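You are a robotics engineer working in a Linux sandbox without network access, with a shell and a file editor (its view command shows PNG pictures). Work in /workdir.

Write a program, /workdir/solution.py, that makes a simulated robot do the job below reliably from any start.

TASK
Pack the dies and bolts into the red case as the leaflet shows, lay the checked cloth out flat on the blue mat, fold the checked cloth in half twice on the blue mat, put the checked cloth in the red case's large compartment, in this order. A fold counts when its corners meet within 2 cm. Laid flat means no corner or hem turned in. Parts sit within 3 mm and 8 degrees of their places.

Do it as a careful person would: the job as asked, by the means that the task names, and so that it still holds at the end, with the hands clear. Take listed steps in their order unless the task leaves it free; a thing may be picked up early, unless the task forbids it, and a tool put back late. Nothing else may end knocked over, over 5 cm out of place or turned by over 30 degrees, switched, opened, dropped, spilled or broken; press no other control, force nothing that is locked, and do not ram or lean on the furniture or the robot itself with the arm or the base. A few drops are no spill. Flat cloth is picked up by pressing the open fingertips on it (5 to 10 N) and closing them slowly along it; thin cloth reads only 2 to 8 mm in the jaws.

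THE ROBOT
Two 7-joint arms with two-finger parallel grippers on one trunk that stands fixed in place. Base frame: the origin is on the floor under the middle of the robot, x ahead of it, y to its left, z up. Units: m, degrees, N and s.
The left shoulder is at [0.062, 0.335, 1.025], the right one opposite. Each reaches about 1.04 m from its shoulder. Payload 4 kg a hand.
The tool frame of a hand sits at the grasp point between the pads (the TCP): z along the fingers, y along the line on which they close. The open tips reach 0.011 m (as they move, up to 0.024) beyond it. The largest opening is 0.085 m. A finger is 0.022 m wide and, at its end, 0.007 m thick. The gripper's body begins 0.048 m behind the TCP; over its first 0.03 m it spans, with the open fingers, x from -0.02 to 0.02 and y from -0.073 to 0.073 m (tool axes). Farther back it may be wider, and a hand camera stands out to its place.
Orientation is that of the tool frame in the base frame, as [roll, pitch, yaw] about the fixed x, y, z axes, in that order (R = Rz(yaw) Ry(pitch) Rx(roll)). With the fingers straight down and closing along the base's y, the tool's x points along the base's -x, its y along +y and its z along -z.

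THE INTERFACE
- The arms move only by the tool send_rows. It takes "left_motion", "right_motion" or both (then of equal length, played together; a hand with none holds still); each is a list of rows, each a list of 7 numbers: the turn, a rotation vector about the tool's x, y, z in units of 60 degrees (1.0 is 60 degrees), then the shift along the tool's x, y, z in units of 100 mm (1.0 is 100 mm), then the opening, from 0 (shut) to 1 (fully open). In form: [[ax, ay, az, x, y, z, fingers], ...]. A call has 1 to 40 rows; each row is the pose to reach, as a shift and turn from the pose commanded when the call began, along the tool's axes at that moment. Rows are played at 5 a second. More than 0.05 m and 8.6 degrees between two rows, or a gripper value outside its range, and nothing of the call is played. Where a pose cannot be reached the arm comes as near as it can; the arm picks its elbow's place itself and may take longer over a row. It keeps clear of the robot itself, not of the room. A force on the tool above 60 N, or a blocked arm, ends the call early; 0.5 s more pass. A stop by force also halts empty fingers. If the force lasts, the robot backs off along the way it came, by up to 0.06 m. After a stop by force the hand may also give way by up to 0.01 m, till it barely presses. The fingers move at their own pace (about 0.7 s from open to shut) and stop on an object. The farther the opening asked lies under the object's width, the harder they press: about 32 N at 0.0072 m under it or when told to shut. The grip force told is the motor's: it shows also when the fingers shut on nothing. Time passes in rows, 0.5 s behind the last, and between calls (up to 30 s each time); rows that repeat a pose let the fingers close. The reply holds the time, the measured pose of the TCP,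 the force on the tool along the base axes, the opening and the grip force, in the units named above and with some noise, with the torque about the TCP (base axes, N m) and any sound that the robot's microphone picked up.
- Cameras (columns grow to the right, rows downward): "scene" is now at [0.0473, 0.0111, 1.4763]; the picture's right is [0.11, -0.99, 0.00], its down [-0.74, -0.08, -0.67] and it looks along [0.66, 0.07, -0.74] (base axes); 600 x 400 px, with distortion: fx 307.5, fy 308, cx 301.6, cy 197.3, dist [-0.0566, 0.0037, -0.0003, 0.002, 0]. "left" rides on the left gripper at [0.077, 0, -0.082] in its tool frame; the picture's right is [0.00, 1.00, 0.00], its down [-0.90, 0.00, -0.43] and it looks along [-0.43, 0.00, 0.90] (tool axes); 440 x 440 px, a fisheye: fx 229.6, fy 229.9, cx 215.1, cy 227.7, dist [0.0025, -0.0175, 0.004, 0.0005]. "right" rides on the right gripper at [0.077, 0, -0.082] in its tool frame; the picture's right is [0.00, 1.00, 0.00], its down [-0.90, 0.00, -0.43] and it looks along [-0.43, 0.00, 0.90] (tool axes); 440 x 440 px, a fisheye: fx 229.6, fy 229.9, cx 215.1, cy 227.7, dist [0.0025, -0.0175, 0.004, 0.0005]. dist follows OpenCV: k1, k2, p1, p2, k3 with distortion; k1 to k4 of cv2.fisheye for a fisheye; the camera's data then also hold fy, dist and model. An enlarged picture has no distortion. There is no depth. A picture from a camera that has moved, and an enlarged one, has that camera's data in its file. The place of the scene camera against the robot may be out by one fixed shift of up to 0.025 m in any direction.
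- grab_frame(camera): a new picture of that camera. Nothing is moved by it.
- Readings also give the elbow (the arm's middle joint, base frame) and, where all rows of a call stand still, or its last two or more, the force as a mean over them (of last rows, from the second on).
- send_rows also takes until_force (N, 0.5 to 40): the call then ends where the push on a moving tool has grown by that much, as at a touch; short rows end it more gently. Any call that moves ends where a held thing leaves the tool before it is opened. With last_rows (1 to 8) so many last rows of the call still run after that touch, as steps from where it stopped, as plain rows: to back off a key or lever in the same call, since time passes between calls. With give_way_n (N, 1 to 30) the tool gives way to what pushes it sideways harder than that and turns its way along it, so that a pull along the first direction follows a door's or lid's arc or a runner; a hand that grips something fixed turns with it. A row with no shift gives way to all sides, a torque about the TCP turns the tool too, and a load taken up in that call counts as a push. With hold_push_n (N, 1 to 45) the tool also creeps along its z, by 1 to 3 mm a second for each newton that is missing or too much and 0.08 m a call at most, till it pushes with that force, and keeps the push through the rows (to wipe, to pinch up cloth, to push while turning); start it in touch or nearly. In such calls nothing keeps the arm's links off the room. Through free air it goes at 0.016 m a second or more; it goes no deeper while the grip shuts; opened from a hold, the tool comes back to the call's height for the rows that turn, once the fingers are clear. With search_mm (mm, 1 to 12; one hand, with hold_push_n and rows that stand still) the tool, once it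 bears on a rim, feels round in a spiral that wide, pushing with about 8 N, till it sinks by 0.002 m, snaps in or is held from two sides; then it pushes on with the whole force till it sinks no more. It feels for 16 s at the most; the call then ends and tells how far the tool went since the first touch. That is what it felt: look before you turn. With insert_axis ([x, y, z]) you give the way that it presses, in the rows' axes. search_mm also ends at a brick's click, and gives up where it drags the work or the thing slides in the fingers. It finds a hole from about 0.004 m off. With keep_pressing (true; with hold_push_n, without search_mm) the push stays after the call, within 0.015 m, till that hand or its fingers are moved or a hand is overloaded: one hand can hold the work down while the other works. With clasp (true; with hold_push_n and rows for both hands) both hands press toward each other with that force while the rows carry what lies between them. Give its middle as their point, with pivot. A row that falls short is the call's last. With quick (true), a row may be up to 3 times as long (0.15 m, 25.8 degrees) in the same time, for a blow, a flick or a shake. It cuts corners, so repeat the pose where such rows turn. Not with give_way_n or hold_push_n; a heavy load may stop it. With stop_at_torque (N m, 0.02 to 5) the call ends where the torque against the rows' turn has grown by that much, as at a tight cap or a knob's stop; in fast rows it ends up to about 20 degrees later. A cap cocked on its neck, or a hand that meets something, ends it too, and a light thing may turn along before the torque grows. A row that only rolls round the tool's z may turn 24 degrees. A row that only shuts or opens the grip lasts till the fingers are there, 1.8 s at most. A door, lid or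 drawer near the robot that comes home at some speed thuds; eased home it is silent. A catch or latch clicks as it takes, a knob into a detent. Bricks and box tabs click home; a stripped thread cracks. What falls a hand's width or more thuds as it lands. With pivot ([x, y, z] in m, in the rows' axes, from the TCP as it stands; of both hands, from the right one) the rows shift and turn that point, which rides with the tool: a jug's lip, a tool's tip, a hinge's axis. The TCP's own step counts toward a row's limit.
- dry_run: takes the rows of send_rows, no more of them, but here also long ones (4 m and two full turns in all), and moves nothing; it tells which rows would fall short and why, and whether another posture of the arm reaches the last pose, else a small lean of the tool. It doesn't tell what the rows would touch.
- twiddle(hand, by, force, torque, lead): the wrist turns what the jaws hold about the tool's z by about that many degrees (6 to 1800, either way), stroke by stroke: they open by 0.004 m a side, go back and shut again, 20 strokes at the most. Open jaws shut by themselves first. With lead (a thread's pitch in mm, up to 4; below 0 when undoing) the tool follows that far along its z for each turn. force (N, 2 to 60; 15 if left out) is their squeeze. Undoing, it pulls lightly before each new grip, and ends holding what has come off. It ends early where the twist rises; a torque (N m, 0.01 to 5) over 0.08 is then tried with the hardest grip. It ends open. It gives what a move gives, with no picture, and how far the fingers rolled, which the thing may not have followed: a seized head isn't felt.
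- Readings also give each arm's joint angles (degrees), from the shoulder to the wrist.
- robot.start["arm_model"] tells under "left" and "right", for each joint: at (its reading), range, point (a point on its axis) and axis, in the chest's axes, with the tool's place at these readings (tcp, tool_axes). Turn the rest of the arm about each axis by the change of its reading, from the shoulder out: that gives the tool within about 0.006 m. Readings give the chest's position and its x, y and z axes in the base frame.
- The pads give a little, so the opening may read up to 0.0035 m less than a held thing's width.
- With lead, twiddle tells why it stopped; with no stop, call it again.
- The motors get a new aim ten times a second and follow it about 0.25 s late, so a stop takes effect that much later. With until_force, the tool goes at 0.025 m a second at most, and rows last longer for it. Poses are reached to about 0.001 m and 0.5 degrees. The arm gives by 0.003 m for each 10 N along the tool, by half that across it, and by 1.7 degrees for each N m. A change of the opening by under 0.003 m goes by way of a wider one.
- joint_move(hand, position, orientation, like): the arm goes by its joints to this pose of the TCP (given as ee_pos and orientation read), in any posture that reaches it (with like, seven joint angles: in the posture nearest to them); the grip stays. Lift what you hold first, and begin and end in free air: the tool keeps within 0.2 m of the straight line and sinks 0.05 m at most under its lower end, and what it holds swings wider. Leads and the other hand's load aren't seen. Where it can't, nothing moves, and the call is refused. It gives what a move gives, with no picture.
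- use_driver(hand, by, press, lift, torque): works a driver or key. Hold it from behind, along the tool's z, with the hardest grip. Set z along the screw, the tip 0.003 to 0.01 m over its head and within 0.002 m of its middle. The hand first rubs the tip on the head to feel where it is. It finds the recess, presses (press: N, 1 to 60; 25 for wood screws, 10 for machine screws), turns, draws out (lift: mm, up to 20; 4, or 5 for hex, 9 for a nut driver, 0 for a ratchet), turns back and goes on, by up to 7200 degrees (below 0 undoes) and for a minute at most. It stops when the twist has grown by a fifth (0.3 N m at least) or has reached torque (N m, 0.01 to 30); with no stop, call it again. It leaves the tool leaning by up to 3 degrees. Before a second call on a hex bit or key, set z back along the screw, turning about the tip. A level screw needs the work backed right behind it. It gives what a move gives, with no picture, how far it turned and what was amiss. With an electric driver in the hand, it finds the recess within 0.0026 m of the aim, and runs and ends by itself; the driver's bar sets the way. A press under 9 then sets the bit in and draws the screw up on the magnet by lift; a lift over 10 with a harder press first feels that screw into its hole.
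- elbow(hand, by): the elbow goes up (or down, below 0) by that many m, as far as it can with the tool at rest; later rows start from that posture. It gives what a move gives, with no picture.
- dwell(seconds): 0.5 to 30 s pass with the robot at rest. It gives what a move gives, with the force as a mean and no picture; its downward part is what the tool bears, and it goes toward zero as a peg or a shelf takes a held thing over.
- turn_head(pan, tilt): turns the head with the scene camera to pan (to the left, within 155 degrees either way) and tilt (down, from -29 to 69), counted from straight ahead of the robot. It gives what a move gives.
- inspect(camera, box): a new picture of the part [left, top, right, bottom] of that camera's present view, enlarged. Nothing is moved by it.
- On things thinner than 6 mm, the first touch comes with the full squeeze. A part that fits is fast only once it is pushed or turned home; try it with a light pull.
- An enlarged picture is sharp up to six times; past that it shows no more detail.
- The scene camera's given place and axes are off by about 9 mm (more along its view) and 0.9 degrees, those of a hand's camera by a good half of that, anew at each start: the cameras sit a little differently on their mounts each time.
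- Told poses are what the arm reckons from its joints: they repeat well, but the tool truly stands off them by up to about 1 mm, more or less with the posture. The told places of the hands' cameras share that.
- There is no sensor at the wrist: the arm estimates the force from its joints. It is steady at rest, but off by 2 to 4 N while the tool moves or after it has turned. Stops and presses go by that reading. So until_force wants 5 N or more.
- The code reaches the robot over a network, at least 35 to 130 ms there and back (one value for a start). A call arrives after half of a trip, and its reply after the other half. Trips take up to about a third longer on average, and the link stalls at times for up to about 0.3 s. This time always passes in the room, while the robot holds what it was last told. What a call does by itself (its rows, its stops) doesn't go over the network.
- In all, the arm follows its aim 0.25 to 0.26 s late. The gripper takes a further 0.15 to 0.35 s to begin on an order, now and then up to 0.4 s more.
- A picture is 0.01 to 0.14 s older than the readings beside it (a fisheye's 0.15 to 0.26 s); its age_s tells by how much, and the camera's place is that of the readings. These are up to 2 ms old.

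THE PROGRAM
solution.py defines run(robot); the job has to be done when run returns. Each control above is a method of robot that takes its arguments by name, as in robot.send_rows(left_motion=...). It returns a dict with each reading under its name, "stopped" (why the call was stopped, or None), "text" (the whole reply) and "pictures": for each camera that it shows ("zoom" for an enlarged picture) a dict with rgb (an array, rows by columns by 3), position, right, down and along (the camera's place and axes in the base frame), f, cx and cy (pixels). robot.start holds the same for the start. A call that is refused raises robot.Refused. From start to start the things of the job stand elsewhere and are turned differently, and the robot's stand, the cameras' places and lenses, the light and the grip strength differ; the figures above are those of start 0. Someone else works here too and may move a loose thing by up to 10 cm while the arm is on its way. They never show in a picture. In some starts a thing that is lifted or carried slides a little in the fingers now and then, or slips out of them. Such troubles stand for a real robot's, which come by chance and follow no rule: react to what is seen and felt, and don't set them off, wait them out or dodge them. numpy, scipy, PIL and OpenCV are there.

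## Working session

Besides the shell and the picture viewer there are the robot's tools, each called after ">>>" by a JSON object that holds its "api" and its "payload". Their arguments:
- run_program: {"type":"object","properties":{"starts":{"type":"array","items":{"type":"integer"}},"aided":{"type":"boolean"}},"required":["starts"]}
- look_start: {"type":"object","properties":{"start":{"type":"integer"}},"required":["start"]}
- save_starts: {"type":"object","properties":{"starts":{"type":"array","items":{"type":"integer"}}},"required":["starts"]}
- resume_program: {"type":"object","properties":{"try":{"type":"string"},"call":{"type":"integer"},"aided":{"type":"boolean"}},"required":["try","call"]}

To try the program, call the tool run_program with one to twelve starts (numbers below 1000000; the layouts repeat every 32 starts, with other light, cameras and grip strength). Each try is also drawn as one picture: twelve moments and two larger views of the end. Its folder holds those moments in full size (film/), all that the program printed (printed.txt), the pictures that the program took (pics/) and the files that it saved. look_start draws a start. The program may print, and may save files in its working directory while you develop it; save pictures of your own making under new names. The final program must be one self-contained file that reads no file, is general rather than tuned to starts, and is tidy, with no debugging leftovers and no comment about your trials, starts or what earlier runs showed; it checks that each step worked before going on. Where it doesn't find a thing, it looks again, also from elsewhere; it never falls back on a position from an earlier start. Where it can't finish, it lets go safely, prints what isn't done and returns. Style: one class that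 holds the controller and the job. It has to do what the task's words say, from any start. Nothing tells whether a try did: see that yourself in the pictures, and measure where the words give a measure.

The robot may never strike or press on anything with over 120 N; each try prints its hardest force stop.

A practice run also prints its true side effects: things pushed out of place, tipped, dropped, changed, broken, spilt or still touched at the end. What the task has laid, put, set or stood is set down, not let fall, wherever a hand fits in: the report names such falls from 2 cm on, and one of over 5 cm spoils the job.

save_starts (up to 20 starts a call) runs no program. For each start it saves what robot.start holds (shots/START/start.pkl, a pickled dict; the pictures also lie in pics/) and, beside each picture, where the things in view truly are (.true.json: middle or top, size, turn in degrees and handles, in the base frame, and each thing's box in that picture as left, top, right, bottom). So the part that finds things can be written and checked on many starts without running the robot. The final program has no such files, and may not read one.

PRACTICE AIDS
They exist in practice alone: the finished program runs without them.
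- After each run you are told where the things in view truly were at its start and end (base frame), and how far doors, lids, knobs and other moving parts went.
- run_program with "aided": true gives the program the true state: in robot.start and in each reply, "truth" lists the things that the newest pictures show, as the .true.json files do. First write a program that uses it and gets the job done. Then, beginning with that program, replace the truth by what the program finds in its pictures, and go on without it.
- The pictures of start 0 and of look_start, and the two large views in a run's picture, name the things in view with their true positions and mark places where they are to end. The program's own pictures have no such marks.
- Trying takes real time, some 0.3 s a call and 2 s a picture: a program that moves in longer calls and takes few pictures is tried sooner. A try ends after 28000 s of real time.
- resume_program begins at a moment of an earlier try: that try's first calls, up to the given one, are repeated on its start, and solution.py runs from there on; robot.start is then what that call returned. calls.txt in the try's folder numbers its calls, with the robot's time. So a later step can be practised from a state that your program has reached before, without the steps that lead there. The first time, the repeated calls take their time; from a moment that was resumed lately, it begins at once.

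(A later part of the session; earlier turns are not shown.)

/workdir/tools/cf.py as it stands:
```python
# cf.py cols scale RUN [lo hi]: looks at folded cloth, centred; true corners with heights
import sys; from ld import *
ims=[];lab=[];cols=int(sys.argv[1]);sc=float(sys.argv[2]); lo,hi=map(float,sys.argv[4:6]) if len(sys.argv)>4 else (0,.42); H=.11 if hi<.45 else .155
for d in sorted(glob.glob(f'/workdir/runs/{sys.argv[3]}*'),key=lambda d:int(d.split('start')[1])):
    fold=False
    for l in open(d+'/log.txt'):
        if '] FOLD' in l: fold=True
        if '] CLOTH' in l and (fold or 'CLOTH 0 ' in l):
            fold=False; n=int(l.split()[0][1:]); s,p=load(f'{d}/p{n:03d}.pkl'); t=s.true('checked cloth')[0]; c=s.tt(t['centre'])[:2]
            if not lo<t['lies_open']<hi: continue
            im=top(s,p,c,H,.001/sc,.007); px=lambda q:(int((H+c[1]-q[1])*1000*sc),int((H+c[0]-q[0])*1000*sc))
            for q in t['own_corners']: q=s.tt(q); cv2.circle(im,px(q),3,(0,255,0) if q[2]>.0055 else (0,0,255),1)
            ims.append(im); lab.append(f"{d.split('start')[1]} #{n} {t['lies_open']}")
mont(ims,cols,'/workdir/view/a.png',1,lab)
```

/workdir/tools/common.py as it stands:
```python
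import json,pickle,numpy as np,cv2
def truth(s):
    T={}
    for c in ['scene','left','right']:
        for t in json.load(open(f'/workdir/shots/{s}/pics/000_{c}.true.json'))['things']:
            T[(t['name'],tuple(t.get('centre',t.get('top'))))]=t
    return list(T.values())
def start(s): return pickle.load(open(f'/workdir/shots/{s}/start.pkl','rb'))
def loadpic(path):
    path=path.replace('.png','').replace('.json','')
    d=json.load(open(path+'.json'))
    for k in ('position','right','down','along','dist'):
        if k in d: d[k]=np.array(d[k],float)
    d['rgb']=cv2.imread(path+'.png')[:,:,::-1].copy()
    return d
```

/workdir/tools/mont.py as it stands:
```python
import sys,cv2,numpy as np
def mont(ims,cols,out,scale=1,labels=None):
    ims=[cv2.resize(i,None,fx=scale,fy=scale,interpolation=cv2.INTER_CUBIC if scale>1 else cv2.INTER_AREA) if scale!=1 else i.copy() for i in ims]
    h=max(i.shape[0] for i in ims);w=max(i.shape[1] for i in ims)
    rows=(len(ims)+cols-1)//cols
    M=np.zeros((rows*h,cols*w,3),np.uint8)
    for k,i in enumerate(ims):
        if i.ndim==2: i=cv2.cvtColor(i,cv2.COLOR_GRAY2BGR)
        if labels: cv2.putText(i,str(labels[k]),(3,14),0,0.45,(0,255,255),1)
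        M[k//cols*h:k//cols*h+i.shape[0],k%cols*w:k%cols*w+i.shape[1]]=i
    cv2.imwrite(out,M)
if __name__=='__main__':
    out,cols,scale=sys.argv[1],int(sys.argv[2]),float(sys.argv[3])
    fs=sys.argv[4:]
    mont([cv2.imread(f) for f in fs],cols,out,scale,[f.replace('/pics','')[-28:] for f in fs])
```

```bash
cd /workdir && sed -n 250,312p src/40_cloth.py; cat exp/f1.py; cat tools/ld.py
```

```text
            raise RuntimeError("the arms cannot carry the cloth that way")
        self.note("CARRY", *[np.array(way)[:, 3:6].round().astype(int).tolist() for way in ways.values()])
        self.go(ways, step=step)
        return all(self.has_hold(hand) for hand in poses)

    def abreast(self, middles, across, span):
        """Stations for both hands on either side of the middles, the left one toward `across`."""
        half = at_height(direction(across) * span / 2, 0)
        return np.stack([middles + half, middles - half], axis=1)

    def hoist(self, poses, over, goal, turn, span, lean=None):
        """Lifts the cloth in both hands over a spot, and turns it on the way to a goal."""
        left, right = (fingertips(pose) for pose in poses.values())
        shares = np.linspace(0, 1, int(abs(turn) / 25) + 2)
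        middles = np.linspace(at_height(over, goal[Z]), goal, len(shares))
        stations = self.abreast(middles, bearing(left - right) + shares * turn, span)
        return self.carry(poses, stations, shares * turn, None if lean is None else [lean] * len(shares))

    def trailing(self, end, heading, hang, drag):
        """Points through which a hanging cloth is laid down, drawn straight on the way.

        Its lower edge comes down on a shallow slope, so that it trails and does not tuck under."""
        profile = [(hang + drag + 0.04, hang + 0.04), (hang + drag + 0.035, hang + 0.012),
                   (hang + drag - 0.035, hang - 0.018), (drag, 0.025), (0, 0.007)]
        return np.array([at_height(end - back * direction(heading), z) for back, z in profile])

    def strain(self, stations):
        """A cost for how far out, and how far across each other, stations take the arms."""
        shoulders = np.array([self.shoulder(hand)[:2] for hand in HANDS])
        points = np.array(stations)[..., :2]
        crossed = np.abs(wrap(bearing(points[:, 0] - points[:, 1]) - bearing(shoulders[0] - shoulders[1])))
        out = np.maximum(length(points - shoulders).max(0) - 0.7, 0)
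        if crossed.max() > 110 or out.max() > 0.26:
            return np.inf
        return 1000 * (out ** 2).sum() + 2 * max(crossed.max() - 45, 0)

    # ------------------------------------------------------------------ spreading the cloth

    def trail_out(self, spot, end=None, heading=None):
        """Lifts the cloth by one spot and trails it out, across the mat unless told otherwise.
        A corner comes last."""
        poses = self.handiest({hand: self.spot_choices(hand, spot, 0.04) for hand in HANDS})
        hand, = poses
        if end is None:
            heading = 180 + 45 * np.sign(self.shoulder(hand)[Y])
            end = 0.13 * direction(heading)
        if self.pinch(poses):
            points = at_height(0.9 * spot, 0.25), *self.trailing(end, heading, 0.28, 0.06)
            self.carry(poses, [[point] for point in points],
                       wrap(self.outward(hand, np.zeros(2)) - poses[hand][HEADING]), step=0.035)
        self.let_go([hand])

    def hem_ends(self, cloth, tip):
        """The far ends of the two nearly straight stretches of outline that meet at a tip."""
        start = np.argmin(length(cloth.outline - tip.point))
        for sense in (1, -1):
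            run = np.roll(cloth.outline, -start, axis=0)[::sense][4:230]
            bend = np.abs(wrap(bearing(run[10:] - run[:-10]) - bearing(run[10:] - tip.point)))
            yield run[np.argmax(np.append(bend, 99) > 30)]

    def pairs_to_lift(self, cloth):
        """Pairs of points to lift the cloth by, with the odds that they lie on one hem."""
        pairs = []
def fold1(s,c,gap=.03,roll=0,sg=1,end=-.02):
    cr=[k for k in s.creases_of(c) if abs(k[0,1]-k[1,1])>.15][0]; L,R=sorted(cr,key=lambda p:-p[1]); b=bearing(L-R)
    P={'left':s.at((*L,MAT_TOP),b-180,12,0,gap),'right':s.at((*R,MAT_TOP),b,12,0,gap)}
    s.pinch(P); sp=s.span()-.002; m=(L+R)/2
    two=lambda x,z,r:{'left':s.at((x,sp/2,z),-90,8,r),'right':s.at((x,-sp/2,z),90,8,-r)}
    s.thru(two(m[0],.16,10),step=.025); s.hang()
    s.thru(*[two(q[0],q[2]+.002,r) for q,r in zip(s.trailing(np.array([end,0]),90-90*sg,.12,.03),(0,0,0,roll,roll))],step=.025); s.hang()
    P={h:changed(s.pose(h),gap=.014) for h in HANDS}
    s.move({h:[changed(p,(.005*sg,0,0))]*3+[changed(p,(.03*sg,0,.002)),changed(p,(.03*sg,0,.04))] for h,p in P.items()},.012)
    return s.see()
def fold2(s,c,gap=.034,back=.014,inset=.005,mp=12,mi=.009):
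    K=s.four_corners(c); a,b=(K[1]+K[2])/2,(K[0]+K[3])/2; u=unit(b-a); hd=bearing(u)
    line=a+np.linspace(-.2,1.2,500)[:,None]*(b-a); a,b=line[on_map(c.depth,line)>.0005][[0,-1]]
    if back: s.rub({'right':s.at((*(a+u*.008),MAT_TOP+.002),hd,40,0,gap)},{'right':u*back},n=4,step=.005); s.see()
    s.pinch({'right':s.at((*(a+u*inset),MAT_TOP),hd,40,0,gap),'left':s.at((*(b-u*mi),MAT_TOP+.002),hd,mp,0,gap)})
    sp=s.span()-.002; m=(a+b)/2
    two=lambda y,z,r=0:{'left':s.at((m[0]+sp/2,y,z),0,mp,r),'right':s.at((m[0]-sp/2,y,z),0,36,r)}
    s.thru(two(m[1],.16),step=.02); s.hang(); s.peek([[-.15,.15,0],[-.15,-.15,0],[0,.15,.2],[0,-.15,.2]])
    s.thru(*[two(q[1],q[2]+.003) for q in s.trailing(np.array([0,-.06]),-90,.12,.03)],step=.025); s.hang()
    P={h:changed(s.pose(h),gap=.016) for h in HANDS}
    s.move({h:[changed(p,(0,-.005,0))]*3+[changed(p,(0,-.03,.002)),changed(p,(0,-.03,.04))] for h,p in P.items()},.012)
    return s.see()
def sweep_off(s,hands,hd,gap=.016,far=.03):
    P={h:changed(s.pose(h),gap=gap) for h in hands}; d=at_height(direction(hd),0)
    s.move({h:[changed(p,d*.005)]*3+[changed(p,d*far+UP*.002),changed(p,d*far+UP*.04)] for h,p in P.items()},.012)
def edge(c,a,b):
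    line=a+np.linspace(-.2,1.2,500)[:,None]*(b-a); return line[on_map(c.depth,line)>.0005][[0,-1]]
def apex(s,c,gap=.034,mi=.009,mp=12,hd=-45,h='left',hang=.178):
    K=s.four_corners(c); a,b=edge(c,(K[1]+K[2])/2,(K[0]+K[3])/2); u=unit(b-a)
    s.pinch({h:s.at((*(b-u*mi),MAT_TOP+.002),bearing(u),mp,0,gap)})
    s.thru({h:s.at((*(a+b)/2,hang+.035),bearing(u),0)},step=.02); s.hang()
    T=s.trailing(np.array([-.068,-.03])+.088*direction(hd),hd,hang,.04)
    s.thru({h:s.at(T[0],hd+90,0)},step=.02); s.hang(); s.peek([[-.2,.25,0],[-.2,0,0],[0,.25,.25],[0,0,.25]])
    s.thru(*[{h:s.at(q+UP*.003,hd+90,0)} for q in T[1:]],step=.025); s.hang()
    sweep_off(s,[h],hd); return s.see()
def pat(s,c):
    p=s.own()[:,:2].mean(0); u=unit(p-c.outline.mean(0))
    s.rub({'left':s.mid(p-u*.004,0,0,0.004)},{'left':u*.001},n=3); return s.see()
def stow(s,c,gap=.03,mi=.009,mp=12):
    K=s.four_corners(c); a,b=edge(c,(K[0]+K[1])/2,(K[2]+K[3])/2); u=unit(b-a); h='right'
    s.travel({'left':s.rest['left']})
    s.pinch({h:s.at((*(b-u*mi),MAT_TOP+.006),bearing(u),mp,0,gap)})
    s.move({h:[s.at(p,-90,0) for p in((-.068,-.14,.025),(-.068,-.19,.05),(-.068,-.28,.05),(-.068,-.35,.035),(-.068,-.366,.014))]},step=.025); s.hang()
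    s.let_go([h])
    s.travel({h:s.viewpoint(h,np.array([-.068,-.305]),.1,.25)})
    s.enlarge(h,at_height(level_grid((-.068,-.305),.12,.04),0)); s.hang()
def deep(s,P,n,anchor=None):
    s.travel({h:changed(p,UP*.005) for h,p in P.items()},.08)
    for h,p in P.items():
        Q=changed(p,UP*.005); g=p[GAP]; ax=(-UP@tool_axes(p)).tolist()
        ks=(1,1,1,1,1,1,1,*np.linspace(1,.008/g,int(g/.006)),.008/g)
        sh=np.zeros(3) if anchor is None else at_height(direction(anchor),0)*g/2
        s.move({h:[changed(Q,sh*(1-k0),gap=k*g) for k0,k in zip(ks,ks[1:])]},hold_push_n=n,insert_axis=ax)
        q=s.pose(h); s.move({h:[changed(q,gap=.016),changed(q,gap=.016),changed(q,gap=0),changed(q,gap=0)]})
def tent2(s,c,n=18,gap=.044):
    K=s.four_corners(c); a,b=edge(c,(K[1]+K[2])/2,(K[0]+K[3])/2); u=unit(b-a); hd=bearing(u)
    deep(s,{'right':s.at((*(a+u*.006),MAT_TOP+.002),hd,36,0,gap),'left':s.at((*(b-u*.018),MAT_TOP+.002),hd,12,0,gap)},n)
    sp=s.span(); m=(a+b)/2; s.note('SPAN',sp)
    two=lambda y,z,r=0:{'left':s.at((m[0]+sp/2,y,z),0,12,r),'right':s.at((m[0]-sp/2,y,z),0,36,0)}
    s.thru(two(m[1],.16),step=.02); s.hang()
    s.thru(*[two(q[1],q[2]+.003) for q in s.trailing(np.array([0,-.05]),-90,.112,.03)],step=.025); s.hang()
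    sweep_off(s,HANDS,-90); return s.see()
def stow2(s,c,gap=.052,n=8):
    K=s.four_corners(c); a,b=edge(c,(K[0]+K[1])/2,(K[2]+K[3])/2); u=unit(b-a); h='right'
    s.travel({'left':s.rest['left']})
    deep(s,{h:s.at((*(b-u*(gap/2-.008)),MAT_TOP+.003),bearing(u)+90,10,5,gap)},n,bearing(-u))
    s.move({h:[s.at(p,0,5) for p in((-.068,-.14,.025),(-.068,-.19,.05),(-.068,-.28,.05),(-.068,-.33,.035),(-.068,-.345,.014))]},step=.025); s.hang()
    sweep_off(s,[h],-90,far=.025)
    s.travel({h:s.viewpoint(h,np.array([-.068,-.305]),.1,.25)})
    s.enlarge(h,at_height(level_grid((-.068,-.305),.12,.04),0)); s.hang()
def fold1x(s,c,gap=.03,x0=-.097,y1=.14):
    cr=[k for k in s.creases_of(c) if abs(k[0,1]-k[1,1])>.15][0]; L,R=sorted(cr,key=lambda p:-p[1]); b=bearing(L-R)
    P={'left':s.at((*L,MAT_TOP),b-180,12,0,gap),'right':s.at((*R,MAT_TOP),b,12,0,gap)}
    s.pinch(P); sp=s.span()-.002; m=(L+R)/2
    for k in (0,.33,.66,1): s.carry(P,s.abreast([np.array([x0*k+m[0]*(1-k),.1*k,.16])],90-90*k,sp),-90*k)
    s.hang(); s.carry(P,s.abreast(s.trailing(np.array([x0,y1]),-90,.12,.03),0,sp),-90,.025); s.hang()
    sweep_off(s,HANDS,-90,.014); return s.see()
def page(s,c,h='right',hd=90,tilt=50,gap=.045,xe=-.210):
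    o=c.outline; far=o[o[:,0]>o[:,0].max()-.012]; xf=np.median(far[:,0]); near=o[o[:,0]<-.17]; y=(near[:,1].min()+near[:,1].max())/2; yf=(far[:,1].min()+far[:,1].max())/2
    xc=xf-.1335; r=xc-xe; sg=-np.sign(hd); s.note('PAGE',xf,y,yf,r)
    s.travel({s.other(h):s.rest[s.other(h)]})
    G=s.at((xe,y,-.003),hd,0,sg*tilt,0); O=changed(G,gap=gap)
    s.travel({h:changed(O,(-.035,0,0))},.06); s.move({h:[O,O,G,G]},.012); s.hang(); s.peek([[-.26,y+.09,-.02],[-.13,y-.09,.03]])
    W=[s.at((xc-r*np.cos(a)*k,y+(yf-y)*a/np.pi,r*np.sin(a)*k+.008*a/np.pi),hd,0,sg*(tilt-(tilt+0)*a/np.pi)) for a,k in zip(np.radians([30,60,90,120,150,180]),(.9,.9,.93,.9,.92,1))]
    s.move({h:W[:4]},.02); s.hang(); s.peek([[-.15,y+.1,0],[.05,y-.1,.12]]); s.move({h:W[4:]},.015); s.hang()
    sweep_off(s,[h],0); return s.see()
def tent3(s,c,gap=.032,back=.02,inset=.005):
    K=s.four_corners(c); a,b=edge(c,(K[1]+K[2])/2,(K[0]+K[3])/2); u=unit(b-a); hd=bearing(u)
    s.rub({'left':s.at((*(a+u*.016),MAT_TOP+.003),hd,10,0,0.002)},{'left':u*back},n=3,step=.007)
    s.travel({'left':s.viewpoint('left',a,.05,.16,20)}); s.enlarge('left',at_height(level_grid(a+u*.02,.06,.03),0))
    s.pinch({'right':s.at((*(a+u*inset),MAT_TOP),hd,36,0,gap),'left':s.at((*(b-u*.016),MAT_TOP+.002),hd,12,0,gap)})
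    sp=s.span(); m=(a+b)/2; s.note('SPAN',sp)
    two=lambda y,z,r=0:{'left':s.at((m[0]+sp/2,y,z),0,12,r),'right':s.at((m[0]-sp/2,y,z),0,36,0)}
    s.thru(two(m[1],.16),step=.02); s.hang()
    s.thru(*[two(q[1],q[2]+.003) for q in s.trailing(np.array([0,-.05]),-90,.118,.03)],step=.025); s.hang()
    sweep_off(s,HANDS,-90); return s.see()
import sys,pickle,glob,re; sys.path.insert(0,'/workdir/tools')
from core import *
import core
from mont import mont
np.set_printoptions(precision=4,suppress=True,linewidth=200)
class U(pickle.Unpickler):
    def find_class(s,m,n):
        try: return super().find_class(m,n)
        except Exception: return getattr(core,n)
def load(f):
    d=U(open(f,'rb')).load(); s=DieSetJob.__new__(DieSetJob); s.white_balance=dict.fromkeys(('left','right','scene'),1.); s.__dict__.update(d['state']); s.readings=d['readings']; s.note=print
    s.loose=[Sighting({q.shape.name:q.shape for q in SEATS}[x[0]],*x[1:]) for x in d['state'].get('loose_',[])]; s.packed=[SEATS[i] for i in d['state'].get('packed_',[])]
    p=s.prepare(d['pic'],d['pic']['camera']); s.cam=p['camera']
    s.tt=lambda q:s.to_table(s.cam,q,np.eye(3))[0]
    s.true=lambda n:[t for t in s.readings.get('truth',[]) if n in t['name']]
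    return s,p
def top(s,p,c=(0,0),half=.18,step=.001,z=.003):
    return np.nan_to_num(s.colours(p,at_height(level_grid(c,half,step),z)))[::-1,::-1,::-1].clip(0,255).astype(np.uint8).copy()
def bgr(p): return p['rgb'][...,::-1].astype(np.uint8).copy()
def recal(d):
    """calibration of an old run, redone with the present code"""
    fs=sorted(glob.glob(d+'/p*.pkl')); s,_=load(fs[7]); st=pickle.load(open(f"/workdir/shots/{d.split('start')[1]}/start.pkl",'rb'))
    for k in (0,3):
        V=[load(f)[1] for f in fs[k:k+3]]; h=V[0]['camera']; s.readings=st; V=[s.prepare(st['pictures'][h],h)]+V; s.readings=load(fs[k+2])[0].readings; s.chance=np.random.default_rng(0); s.e=s.calibrate(h,V)
    return s
def upd(f,s0):
    s,p=load(f); s.frame=s0.frame; s.mount=s0.mount; s.white_balance=s0.white_balance; s.chance=np.random.default_rng(0); return s,p
```

```bash
cd /workdir/tools && python3 cf.py 5 1.3 031 0 .42 && ls ../runs | tail -15
```

```text
030_start50
030_start56
030_start62
031_start64
031_start65
031_start67
031_start68
031_start69
031_start71
031_start74
031_start80
031_start84
031_start86
031_start88
031_start94
```

View /workdir/view/a.png

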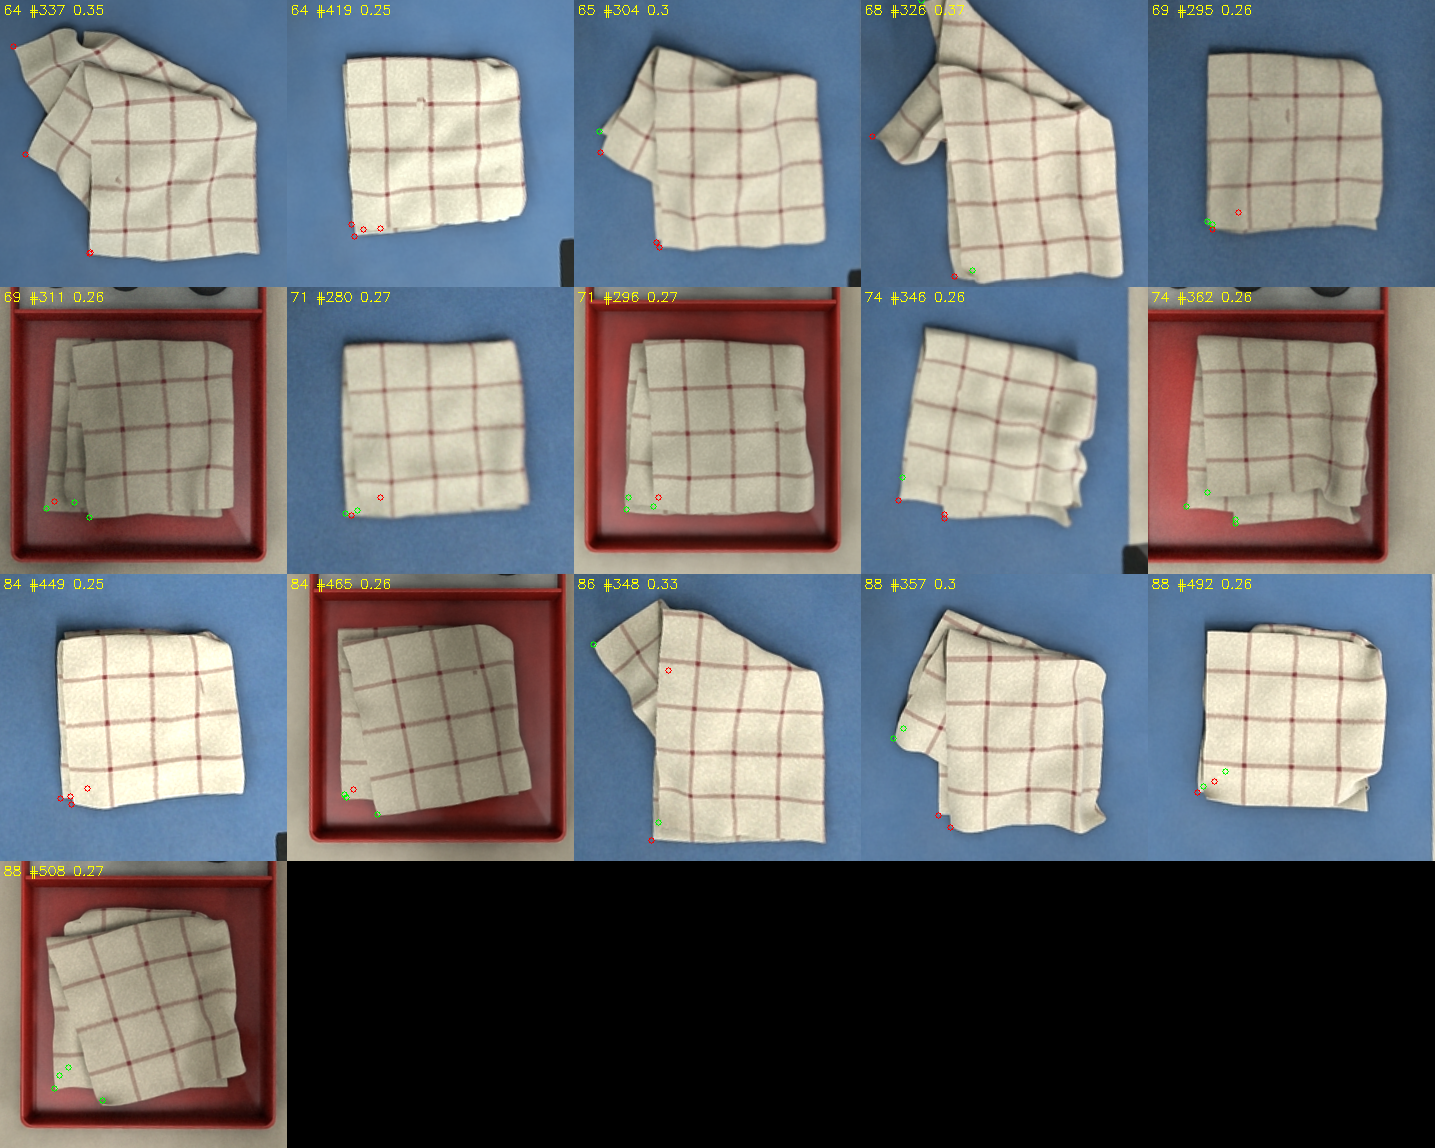

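```bash
cd /workdir && ls runs/027_start11 | tr '\n' ' '; echo; for r in 019 020 021 022 023 024 025 026 027 028; do d=$(ls -d runs/${r}_* | head -1); echo "== $d"; [ -f $d/solution.py ] && tail -3 $d/solution.py | cut -c1-200; grep -E "hold_push|HANG|CLOTH|PAGE" $d/log.txt | sed -E 's/ F\[[^]]*\]//g; s/ e\[[^]]*\]//g; s/ j\[[^]]*\]//g; s/ +/ /g' | sed -E "s/send_rows \{[^}]*hold_push_n': ([0-9]+)[^}]*\}/push\1/; s/(\.[0-9]{3})[0-9]/\1/g; s/0\.0/.0/g" | grep -v HANG | cut -c1-190; done
```

```text
calls.txt film film.png log.txt p002.pkl p007.pkl p015.pkl pics printed.txt solution.py 
== runs/019_start11
    s.slip_out([h],.016); return s.see()
def go(s):
    c=fold1(s,s.see()); fold2(s,c)
[2 230s 2r] CLOTH .069 [[0.149, -0.129, .005], [-0.111, -0.121, .012], [-0.101, 0.14, .01], [0.157, 0.134, .005]] (0.99, 0.751)
[4 238s 17r] push8 l[ .030 0.119 .030 -91.924 12. -0.1 0. ] w.002 g23.0 r[ .024 -0.111 .031 88.174 12.3 -0.5 0. ] w.002 g23.3 
[11 253s 58r] CLOTH .034 [[-.016, -0.13, .008], [-.017, -0.131, .005], [-.054, 0.125, .02], [-.036, 0.128, .005]] (0.49, 0.766)
[14 265s 84r] push8 r[-.086 .001 .031 -1.225 12.2 0.5 0. ] w.002 g22.8 
[21 277s 124r] CLOTH .018 [[-.052, -.025, .005], [-0.102, .003, .01], [-0.137, .022, .005], [-.078, -.016, .004]] (0.26, 0.784)
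== runs/020_start11
FROM='018_start11'
def go(s):
    c=fold1(s,s.see()); fold2(s,c)
[2 230s 2r] CLOTH .068 [[0.149, -0.129, .005], [-0.111, -0.121, .012], [-0.101, 0.14, .01], [0.157, 0.134, .005]] (0.99, 0.751)
[4 243s 33r] push8 l[ .030 0.118 .030 -92.024 12.2 0.3 0. ] w.002 g23.0 r[ .023 -0.110 .031 88.074 11.9 -0.9 0. ] w.002 g22.9 
[10 258s 76r] CLOTH .035 [[-0.135, -0.13, .005], [-0.134, -0.132, .012], [-0.136, 0.13, .016], [-0.129, 0.132, .016]] (0.51, 0.755)
[12 264s 87r] push4 r[-0.123 -.001 .031 0.174 40.2 -0.1 .034 ] w.034 g.0 
[15 268s 94r] CLOTH .034 [[-0.135, -0.13, .005], [-0.133, -0.13, .012], [-0.136, 0.127, .015], [-0.13, 0.13, .015]] (0.5, 0.756)
[17 281s 133r] push8 l[-.005 -.001 .030 0.175 12.4 0.1 0. ] w.004 g5.4 r[-0.140 -.001 .030 -0.225 40.4 0.2 0. ] w.0 g18.8 
[24 295s 179r] CLOTH .018 [[-.02, .088, .005], [-.018, .074, .005], [-.038, .088, .016], [-.022, .096, .023]] (0.27, 0.768)
== runs/021_start11
FROM='020_start11'
def go(s):
    c=apex(s,s.see()); c=pat(s,c); stow(s,c)
[2 259s 2r] CLOTH .035 [[-0.135, -0.13, .005], [-0.134, -0.132, .012], [-0.136, 0.13, .016], [-0.129, 0.132, .016]] (0.51, 0.755)
[4 271s 33r] push8 l[-.005 .000 .03 0.475 12.1 0.1 0. ] w.005 g3.6 
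[12 287s 95r] CLOTH .022 [[-0.15, -.038, .005], [-0.147, -.058, .005], [-0.166, -.04, .015], [-0.14, -.04, .022]] (0.25, 0.765)
[14 293s 107r] push3 l[-0.147 -.047 .030 .075 0.1 0. .004 ] w.004 g.0 
[17 296s 114r] CLOTH .017 [[-0.15, -.038, .005], [-0.148, -.058, .005], [-0.168, -.039, .009], [-0.143, -.039, .012]] (0.25, 0.765)
[20 311s 164r] push8 r[ -.054 -0.132 .033 -67.825 12. 1.1 0. ] w.007 g1.0 
== runs/022_start11
        s.move({h:[changed(s.pose(h),UP*.05)]*2},.015); s.hang(); p=fingertips(s.pose(h)); s.peek([p+(.05,.07,0),p-(.05,.07,.05)])
        unpin(s,h,P)
    s.see()
[2 259s 2r] CLOTH .035 [[-0.135, -0.13, .005], [-0.134, -0.132, .012], [-0.136, 0.13, .016], [-0.129, 0.132, .016]] (0.51, 0.755)
[5 268s 20r] push25 l[-0.118 .084 .030 .075 12.7 -0.5 0. ] w.010 g19.6 
[9 274s 43r] push5 l[-0.125 .087 .028 -.024 11.9 -0.2 .044 ] w.044 g0.4 
[13 290s 78r] push25 r[-0.119 -.096 .031 -0.225 36.1 -0.6 0. ] w.008 g6.6 
[17 296s 101r] push5 r[-0.129 -.092 .029 -.025 34.8 -0.2 .044 ] w.044 g0.1 
[21 309s 129r] push8 l[-0.122 0.110 .031 -0.224 12.4 -0.1 0. ] w.002 g22.6 
[25 316s 153r] push5 l[-0.125 0.109 .026 0.475 12. -0.5 .054 ] w.054 g0.6 
[29 332s 188r] push8 r[-0.128 -0.109 .032 0.274 35.4 0.3 0. ] w.003 g3.9 
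[33 339s 215r] push5 r[-0.128 -0.112 .028 -0.225 34.8 0. .054 ] w.055 g0.2 
[36 343s 224r] CLOTH .033 [[-0.156, -0.123, .005], [-0.145, -0.111, .01], [-0.164, 0.107, .018], [-0.138, 0.114, .019]] (0.47, 0.758)
== runs/023_start11
FROM='020_start11'
def go(s):
    c=tent2(s,s.see()); stow2(s,c)
[2 260s 3r] CLOTH .035 [[-0.135, -0.13, .005], [-0.134, -0.132, .012], [-0.136, 0.13, .016], [-0.129, 0.132, .016]] (0.51, 0.755)
[4 269s 43r] push18 r[-0.133 -.003 .032 -0.225 36.8 -0.1 .008 ] w.008 g8.8 
[6 277s 94r] push18 l[-.013 -.002 .030 0.375 12.7 -0.2 .008 ] w.009 g7.0 
[12 294s 195r] CLOTH .019 [[-0.128, .051, .008], [-0.133, .044, .005], [-0.144, .037, .01], [-0.101, .068, .023]] (0.28, 0.764)
[15 304s 230r] push8 r[-.06 -.049 .031 -7.625 10.2 5. .008 ] w.006 g4.0 
== runs/024_start11
FROM='018_start11'
def go(s):
    c=fold1x(s,s.see(),y1=-.15); page(s,c)
[2 230s 3r] CLOTH .069 [[0.149, -0.129, .005], [-0.111, -0.121, .012], [-0.101, 0.14, .01], [0.157, 0.134, .005]] (0.99, 0.751)
[4 237s 24r] push8 l[ .030 0.119 .030 -91.924 11.9 0.4 0. ] w.002 g23.0 r[ .024 -0.111 .031 87.974 11.9 -0.6 0. ] w.002 g23.3 
[10 251s 80r] CLOTH .026 [[.023, -0.132, .005], [.017, -0.138, .005], [-.068, 0.11, .005], [-.062, 0.112, .008]] (0.37, 0.77)
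== runs/025_start11
FROM='018_start11'
def go(s):
    c=fold1x(s,s.see(),y1=.02); page(s,c,'left',-90)
[2 230s 3r] CLOTH .069 [[0.149, -0.129, .005], [-0.111, -0.121, .012], [-0.101, 0.14, .01], [0.157, 0.134, .005]] (0.99, 0.751)
[4 242s 43r] push8 l[ .030 0.118 .030 -91.824 12. 0.3 0. ] w.002 g23.0 r[ .024 -0.111 .031 87.674 12.2 -1.1 0. ] w.002 g23.3 
[14 266s 115r] CLOTH .029 [[-0.218, 0.132, -.002], [-0.215, 0.128, .005], [.046, 0.12, .018], [.046, 0.117, .016]] (0.5, 0.756)
[14 266s 115r] PAGE .04965981710205126 .074500330515014 .0560754813322171 0.126659817102051
[24 288s 157r] CLOTH .028 [[-.072, 0.151, .005], [.075, 0.105, .014], [.047, 0.12, .014], [.047, 0.119, .012]] (0.3, 0.776)
== runs/026_start11
FROM='025_start11'
def go(s):
    c=s.see(); s.rub({'left':s.at((-.15,.045,.004),0,30,0,.05)},{'left':(-.024,0)},n=12); page(s,s.see(),'left',-90)
[2 268s 2r] CLOTH .029 [[-0.218, 0.132, -.002], [-0.215, 0.128, .005], [.046, 0.12, .018], [.046, 0.117, .016]] (0.5, 0.756)
[4 273s 15r] push12 l[-0.16 .042 .027 0.175 31. -0.5 .05 ] w.051 g3.5 {'stops so far': 1}
[7 277s 22r] CLOTH .028 [[-0.221, 0.132, -.015], [-0.227, 0.127, -.007], [.031, 0.12, .017], [.032, 0.116, .016]] (0.49, 0.755)
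[7 277s 22r] PAGE .0358405134129645 .0731691986820589 .0560069908717491 0.1128405134129644
[17 300s 60r] CLOTH .028 [[-0.222, 0.132, -.015], [-0.227, 0.122, -.009], [.031, 0.121, .016], [.032, 0.116, .016]] (0.49, 0.755)
== runs/027_start11
FROM='020_start11'
def go(s):
    c=tent3(s,s.see())
[2 259s 2r] CLOTH .035 [[-0.135, -0.13, .005], [-0.134, -0.132, .012], [-0.136, 0.13, .016], [-0.129, 0.132, .016]] (0.51, 0.755)
[4 264s 12r] push3 l[-.095 -.001 .030 .075 9.8 -0.1 .002 ] w.002 g0.1 
[9 279s 77r] push8 l[-.013 -.001 .030 0.275 12.4 0. 0. ] w.006 g4.6 r[-0.138 .002 .030 0.174 36.5 0.1 0. ] w.002 g22.9 
[15 294s 162r] CLOTH .017 [[-0.134, .057, .005], [-0.133, .054, .005], [-0.126, .06, .02], [-0.122, .062, .021]] (0.26, 0.759)
== runs/028_start0
    try:
        s.find_workplace(); s.pack_parts(); s.travel(s.rest)
    except Exception: s.note(traceback.format_exc()); print('EXC')
```

```bash
cd /workdir/tools && cat v.py && python3 v.py 3 480 027_11:2,7,15 && cd .. && for s in 64 65 68 69 71 74 84 86 88; do echo == $s; grep -A6 -B3 "] FOLD" runs/031_start$s/log.txt | grep -E "FOLD|hold_push" | sed -E 's/ F\[[^]]*\]//g; s/ e\[[^]]*\]//g; s/ j\[[^]]*\]//g; s/ +/ /g; s/array//g' | sed -E "s/send_rows \{[^}]*hold_push_n': ([0-9]+)[^}]*\}/push\1/; s/(\.[0-9]{3})[0-9]+/\1/g; s/0\.0/.0/g; s/\{.*//" | grep -A2 push3 | grep -v FOLD | cut -c1-170; done
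```

```text
# v.py cols size run_start:idx,idx ... raw pictures
import sys; from ld import *
ims=[];lab=[]
cols=int(sys.argv[1]); size=int(sys.argv[2])
for a in sys.argv[3:]:
    r,_,ix=a.partition(':'); d=glob.glob(f'/workdir/runs/{r.split("_")[0]}_start{r.split("_")[1]}')[0]
    fs=[f for f in sorted(glob.glob(d+'/p*.pkl')) if int(f[-7:-4])>=int(ix[:-1])] if ix.endswith('+') else [f'{d}/p{int(i):03d}.pkl' for i in ix.split(',')]
    for f in fs:
        s,p=load(f); im=bgr(p); k=size/max(im.shape); im=cv2.resize(im,None,fx=k,fy=k,interpolation=cv2.INTER_AREA)
        ims.append(im); lab.append(r+' '+f[-7:-4]+' '+'x'.join(map(str,p['rgb'].shape[1::-1])))
mont(ims,cols,'/workdir/view/a.png',1,lab)
== 64
[328 752s 1668r] push3 l[-.095 .002 .033 -3.104 10. -0.2 .002 ] w.002 g.0 
[331 761s 1698r] push8 l[-.021 -.003 .029 -3.604 12.4 -0.4 0. ] w.001 g33.0 r[-0.135 .008 .029 -3.522 42.4 0.3 0. ] w.001 g33.0 
--
[410 983s 2443r] push3 l[-.098 -.000 .029 -0.704 9.8 0.1 .002 ] w.002 g0.1 
[413 997s 2510r] push8 l[-.027 -.000 .029 -0.704 12.4 0.3 0. ] w.005 g7.0 r[-0.134 .001 .028 -0.922 42.5 0.2 0. ] w.002 g32.5 
== 65
[294 606s 1179r] push3 r[-0.102 -.003 .034 1.987 27.7 -0.1 .002 ] w.002 g0.1 
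[297 616s 1212r] push8 l[ -.009 -.002 .028 1.532 -12. -0.1 0. ] w.002 g44.0 r[-0.127 -.002 .029 2.387 30.4 0. 0. ] w.001 g44.2 
== 68
[317 720s 1440r] push3 l[-.095 -.000 .034 0.371 10. -0.2 .002 ] w.002 g.0 
[320 730s 1474r] push8 l[-.022 -.003 .028 0.371 12.1 -0.3 0. ] w.001 g42.5 r[-0.135 .003 .029 .088 42.4 0.4 0. ] w.001 g44.6 
== 69
[284 701s 1768r] push3 r[-.085 .004 .028 -3.131 9.9 0.4 .002 ] w.001 g.0 
[287 716s 1825r] push8 l[-0.118 .007 .029 -3.143 31.1 0.2 0. ] w.002 g27.1 r[ -.005 .002 .028 -3.031 -11.8 0.4 0. ] w.002 g7.8 
== 71
[271 590s 1208r] push3 l[-.095 -.003 .029 0.191 9.8 -0.2 .002 ] w.001 g.0 
[274 600s 1242r] push8 l[-.019 -.001 .029 0.391 12.2 0. 0. ] w.004 g26.9 r[-0.137 -.001 .027 -0.157 42.5 0.1 0. ] w.001 g28.0 
== 74
[327 681s 1269r] push3 l[-.095 -.000 .029 0.441 10.1 -0.2 .002 ] w.001 g0.1 
[330 693s 1316r] push8 l[-.022 -.002 .029 0.941 12.6 -0.4 0. ] w.003 g30.3 r[-0.135 .002 .028 0.877 42.7 0.4 0. ] w.0 g21.2 
[337 709s 1365r] push3 l[-.085 -.001 .029 0.841 9.8 -0.3 .002 ] w.002 g0.1 
[340 724s 1449r] push8 l[-.014 -.001 .029 0.741 12.2 -0.4 0. ] w.007 g3.1 r[-0.125 .000 .028 0.577 42.8 0.3 0. ] w.002 g23.1 
== 84
[440 905s 1785r] push3 l[-.098 -.001 .029 .024 10.2 -0.3 .002 ] w.002 g0.1 
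[443 917s 1829r] push8 l[-.024 -.000 .029 0.224 12.2 -0.1 0. ] w.001 g38.2 r[-0.138 -.002 .027 .096 42.4 0.1 0. ] w.001 g40.9 
== 86
[339 751s 1784r] push3 l[-.094 -.000 .034 -0.239 10.3 0. .002 ] w.002 g0.1 
[342 766s 1849r] push8 l[-.022 -.002 .029 0.460 12.1 -0.3 0. ] w.006 g4.8 r[-0.134 -.002 .028 -0.102 42. 0.3 0. ] w.002 g22.4 
--
[499 1223s 3272r] push3 l[-0.100 .001 .032 0.360 10.1 0. .002 ] w.002 g0.1 
[502 1237s 3323r] push8 l[-.025 .002 .029 0.260 12.4 -0.3 0. ] w.006 g2.8 r[-0.138 .001 .028 -0.102 42.2 0.6 0. ] w.005 g2.5 
== 88
[348 805s 1606r] push3 l[-.095 -.001 .029 1.252 10. 0.2 .002 ] w.001 g0.1 
[351 816s 1652r] push8 l[-.022 -.003 .028 0.752 12.5 -0.3 0. ] w.002 g43.5 r[-0.134 .001 .028 1.383 42.3 0.4 0. ] w.001 g41.5 
--
[483 1193s 2775r] push3 l[-.089 -.000 .029 1.052 9.8 0.3 .002 ] w.002 g0.2 
[486 1204s 2804r] push8 l[-.017 .001 .029 0.952 12.5 0.1 0. ] w.001 g43.5 r[-0.128 .004 .027 0.183 42.2 1.2 0. ] w.001 g40.5 
```

View /workdir/view/a.png

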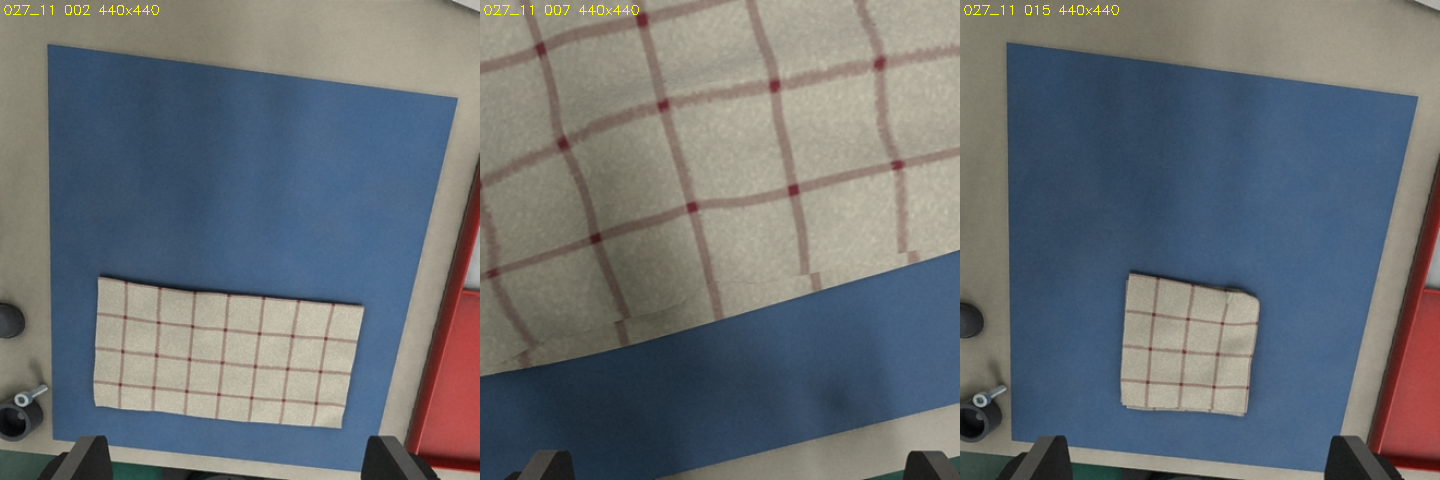

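```bash
cd /workdir && for r in 021 023; do grep -E "HANG|CLOTH" runs/${r}_start11/log.txt | tail -3 | sed 's/0\.0/.0/g' | cut -c1-170; done; grep -E "HANG" runs/027_start11/log.txt | cut -c1-170; grep -n "def map_table" -A32 src/30_see.py; grep -n "def find_workplace" -A48 src/20_vision.py; cat tools/fake.py tools/t1.py
```

```text
[17 296s 114r] CLOTH .0176 [[-0.15, -.038, .005], [-0.148, -.058, .005], [-0.168, -.039, .009], [-0.143, -.039, .012]] (0.25, 0.765)
[22 316s 193r] HANG [.0848, .0016] [[-0.123, -0.214, .021], [-0.129, -0.225, .007], [-0.148, -0.266, .007], [-0.106, -0.229, .023]]
[25 322s 206r] HANG [.0848, .0848] [[-0.123, -0.214, .02], [-0.129, -0.225, .007], [-0.149, -0.265, .007], [-0.106, -0.229, .022]]
[12 294s 195r] CLOTH .0193 [[-0.128, .051, .008], [-0.133, .044, .005], [-0.144, .037, .01], [-0.101, .068, .023]] (0.28, 0.764)
[17 311s 282r] HANG [.0852, .0024] [[-0.134, -0.226, .01], [-0.136, -0.226, .007], [-0.149, -0.258, .013], [-0.106, -0.226, .031]]
[20 315s 299r] HANG [.0852, .0852] [[-0.132, -0.24, .011], [-0.133, -0.24, .007], [-0.149, -0.271, .013], [-0.103, -0.241, .03]]
[11 283s 102r] HANG [0.0016, 0.0024] [[-0.128, -0.012, 0.04], [-0.12, -0.01, 0.042], [-0.121, 0.019, 0.045], [-0.118, 0.021, 0.043]]
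[12 288s 141r] HANG [0.0016, 0.0024] [[-0.135, 0.061, 0.005], [-0.132, 0.058, 0.005], [-0.126, 0.066, 0.02], [-0.123, 0.067, 0.02]]
191:    def map_table(self):
192-        """Finds the parts, the heap of cloth, and whatever else of steel stands among them."""
193-        self.loose = []
194-        pictures, ground = self.survey(SEARCH_SPOTS[:3])
195-        steel = ground[self.steel_at(pictures, at_height(ground, 0.018))][::3]
196-        for seen in self.loose:
197-            steel = steel[length(steel - seen.base[:2]) > seen.shape.radius + 0.012]
198-        self.fixtures = steel
199-        self.heap = np.vstack([self.heap_in(picture) for picture in pictures[::2]])
200-
201-    def find_part(self, shape):
202-        """A loose part of this shape, the nearest to the case; looked for where it is not known."""
203-        spots = [self.lost_at, *SEARCH_SPOTS, *self.in_case([(0.05, 0), (-0.07, -0.1)])[:, :2]]
204-        for least, spot in [*itertools.product((0.33, 0.24), spots), (None, None)]:
205-            known = [seen for seen in self.loose if seen.shape == shape]
206-            if known:
207-                return min(known, key=lambda seen: length(seen.base[:2] - self.case[:2]))
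208-            if least:
209-                self.survey([spot], shape, least)
210-        raise RuntimeError(f"the {shape.name} is not to be found")
214:    def find_workplace(self):
215-        """Finds the mat and the walls, brings the arms into working posture, and calibrates."""
216-        pictures = list(self.first_pictures.values())
217-        pan, tilt = self.readings["head pan, tilt"]
218-        for turn in (25, -25, 60, -60, None):
219-            if self.find_mat(pictures):
220-                break
221-            if turn is None:
222-                raise RuntimeError("the blue mat is not to be seen")
223-            self.call("turn_head", pan=pan + turn, tilt=tilt)
224-            pictures.append(self.photograph("scene"))
225-        self.find_table_ends(pictures)
226-        self.near_hand, self.far_hand = sorted(HANDS, key=lambda h: length(self.shoulder(h)[:2]))
227-        for hand in (self.far_hand, self.near_hand):
228-            pose = self.pose(hand)
229-            if self.off_walls(pose)[Y] != pose[Y]:
230-                self.move({hand: [self.off_walls(pose)]})
231-            self.rest[hand] = self.resting_pose(hand)
232-            joints = self.postures(hand, self.rest[hand][None])[0]
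233-            self.resting_arm[hand] = self.arm_balls(hand, joints, self.rest[hand][None])
234-            self.swing_to(hand, self.rest[hand], joints[0])
235-        for hand in (self.far_hand, self.near_hand):
236-            views = [self.first_pictures[hand]]
237-            for distance, turn, slant in ((0.27, -75, 0), (0.33, 0, 40), (0.27, 75, 0)):
238-                self.take_turn(hand, self.viewpoint(hand, np.zeros(2), 0.15, distance, turn, slant))
239-                views.append(self.photograph(hand))
240-            self.calibrate(hand, views)
241-        self.find_table_ends(views)
242-
243-    def take_turn(self, hand, goal, height=0.11):
244-        """Takes one hand to a pose, while the other one makes room."""
245-        self.travel({**self.rest, hand: goal}, height)
"""kinematics-only stand-in for the robot, to check plans offline"""
from common import *
from core import *
import time
np.set_printoptions(precision=4,suppress=True,linewidth=200)
class Fake:
    class Refused(Exception): pass
    def __init__(s,n):
        s.start=start(n); s.k=DieSetJob(s); s.r=dict(s.start); s.n=n
        m=[t for t in truth(n) if t['name']=='blue mat'][0]
        s.true=np.array([*m['top'][:2],.74,m['yaw']+90])
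        for f in s.k.frame.values(): f[:]=s.true
        s.k.table_ends=[-9,.443]; s.k.readings=s.r; s.worst=1;s.worst2=1; s.t=0; s.swings=0; s.short=0; s.bad=[]
    def setq(s,h,q,gap=None):
        k=s.k;_,_,p,A=k.chain(h,q[None]);T=Rotation.from_euler('z',s.true[3],degrees=True).as_matrix()
        s.r[h+'_joint angles']=q.tolist();s.r[h+'_ee_pos']=(T@p[0]+s.true[:3]).tolist();s.r[h+'_orientation']=Rotation.from_matrix(T@A[0]).as_euler('xyz',degrees=True).tolist()
        if gap is not None:k.gap[h]=gap;s.r[h+'_gripper_width']=max(gap,.002)
        b=k.arm_balls(h,q[None],k.pose(h)[None]);o=k.other(h)
        s.worst=min(s.worst,k.room_clearance(b)[0]);s.worst2=min(s.worst2,k.arms_clearance(b,k.arm_balls(o,k.joints(o)[None],k.pose(o)[None]))[0])
    def joint_move(s,hand,position,orientation,like):
        s.t+=np.abs(s.k.joints(hand)-like).max()/20+.8;s.swings+=1
        for q in np.linspace(s.k.joints(hand),like,20): s.setq(hand,q)
        return dict(s.r,stopped=None,text="")
    def send_rows(s,left_motion=None,right_motion=None,**kw):
        M={h:np.array(m) for h,m in(('left',left_motion),('right',right_motion)) if m}
        P={h:s.k.pose(h) for h in M};s.t+=.6
        for h,m in M.items():
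            mm=np.vstack([np.zeros(7),m]);R=Rotation.from_rotvec(mm[:,:3]*60,degrees=True)
            lim=3 if kw.get('quick') else 1
            assert length(np.diff(mm[:,3:6],axis=0)).max()<=.5*lim and np.degrees((R[:-1].inv()*R[1:]).magnitude()).max()<=8.6*lim
        for i in range(len(next(iter(M.values())))):
            dt=.2
            for h,m in M.items():
                A=tool_axes(P[h]);e=Rotation.from_matrix(A@Rotation.from_rotvec(m[i,:3]*60,degrees=True).as_matrix()).as_euler('xyz',degrees=True)
                q,ok=s.k.follow(h,s.k.joints(h)[None],np.array([[*(P[h][:3]+A@m[i,3:6]*.1),e[2],-e[1],e[0]-180,0]]),5)
                s.short+=not ok[0]
                if not ok[0]: s.bad.append((h,i,q[0].round(),s.k.pose(h).round(2)))
                dt=max(dt,np.abs(q[0]-s.k.joints(h)).max()/35);s.setq(h,q[0],m[i,6]*OPEN)
            s.t+=dt
        return dict(s.r,stopped=None,text="")
    def grab_frame(s,camera): return dict(pictures=s.start['pictures'])
if __name__=='__main__':
  for n in range(32):
    f=Fake(n);j=DieSetJob(f);t=time.time()
    P=list(j.first_pictures.values());ok=j.find_mat(P);j.find_table_ends(P);e=j.frame['left']-f.true;ends=np.array(j.table_ends)
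    def cal(h,v): j.frame[h]=f.true.copy()
    j.calibrate=cal;ft=j.find_table_ends;j.find_table_ends=lambda p:ft(p) if len(p)==3 else 0
    vp=j.viewpoint
    def vv(*a):
        p=vp(*a)
        if n in(0,1,3):print('   ',a[0],p)
        return p
    j.viewpoint=vv
    j.find_workplace()
    print(n,ok,e,ends,'room %.3f arms %.3f t %.0f swings %d short %d cpu %.1f'%(f.worst,f.worst2,f.t,f.swings,f.short,time.time()-t),[j.rest[h][[0,1,3]] for h in HANDS] if n in(0,1,3,5,24) else '')
from fake import *
def ready(n):
    f=Fake(n);j=DieSetJob(f)
    def cal(h,v): j.frame[h]=f.true.copy()
    j.calibrate=cal;j.find_table_ends=lambda p:0;j.table_ends=[-np.inf,.435];j.note=print;j.peek=lambda:0
    j.find_workplace();return f,j
if __name__=='__main__':
    f,j=ready(0);t=time.time()
    def rep(): print('room %.3f arms %.3f t %.0f swings %d short %d cpu %.1f'%(f.worst,f.worst2,f.t,f.swings,f.short,time.time()-t))
    h='left'
    for c,turn,sl in(((-.05,.31),0,10),((-.05,.1),0,10),((-.05,.31),45,35),((.14,.28),0,10)):
        c=np.array(c);j.take_turn(h,j.viewpoint(h,c,.15,.3,turn,sl));print(j.pose(h));rep()
    j.pinch({h:j.pinch_choices(h,np.array([.06,.3,0]),0)[0][0]});j.trail(h,-135);rep()
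    j.travel({h: j.viewpoint(h, np.zeros(2), 0.17, 0.36), 'right': j.rest['right']});print(j.pose(h));rep()
    cost,poses,pair=j.plan_pair([Tip(np.array([.13,.13]),-135,90,1),Tip(np.array([-.13,-.13]),45,90,1)],90);print(cost,poses)
    j.pinch(poses);rep();j.lay_out(pair,90);rep()
```

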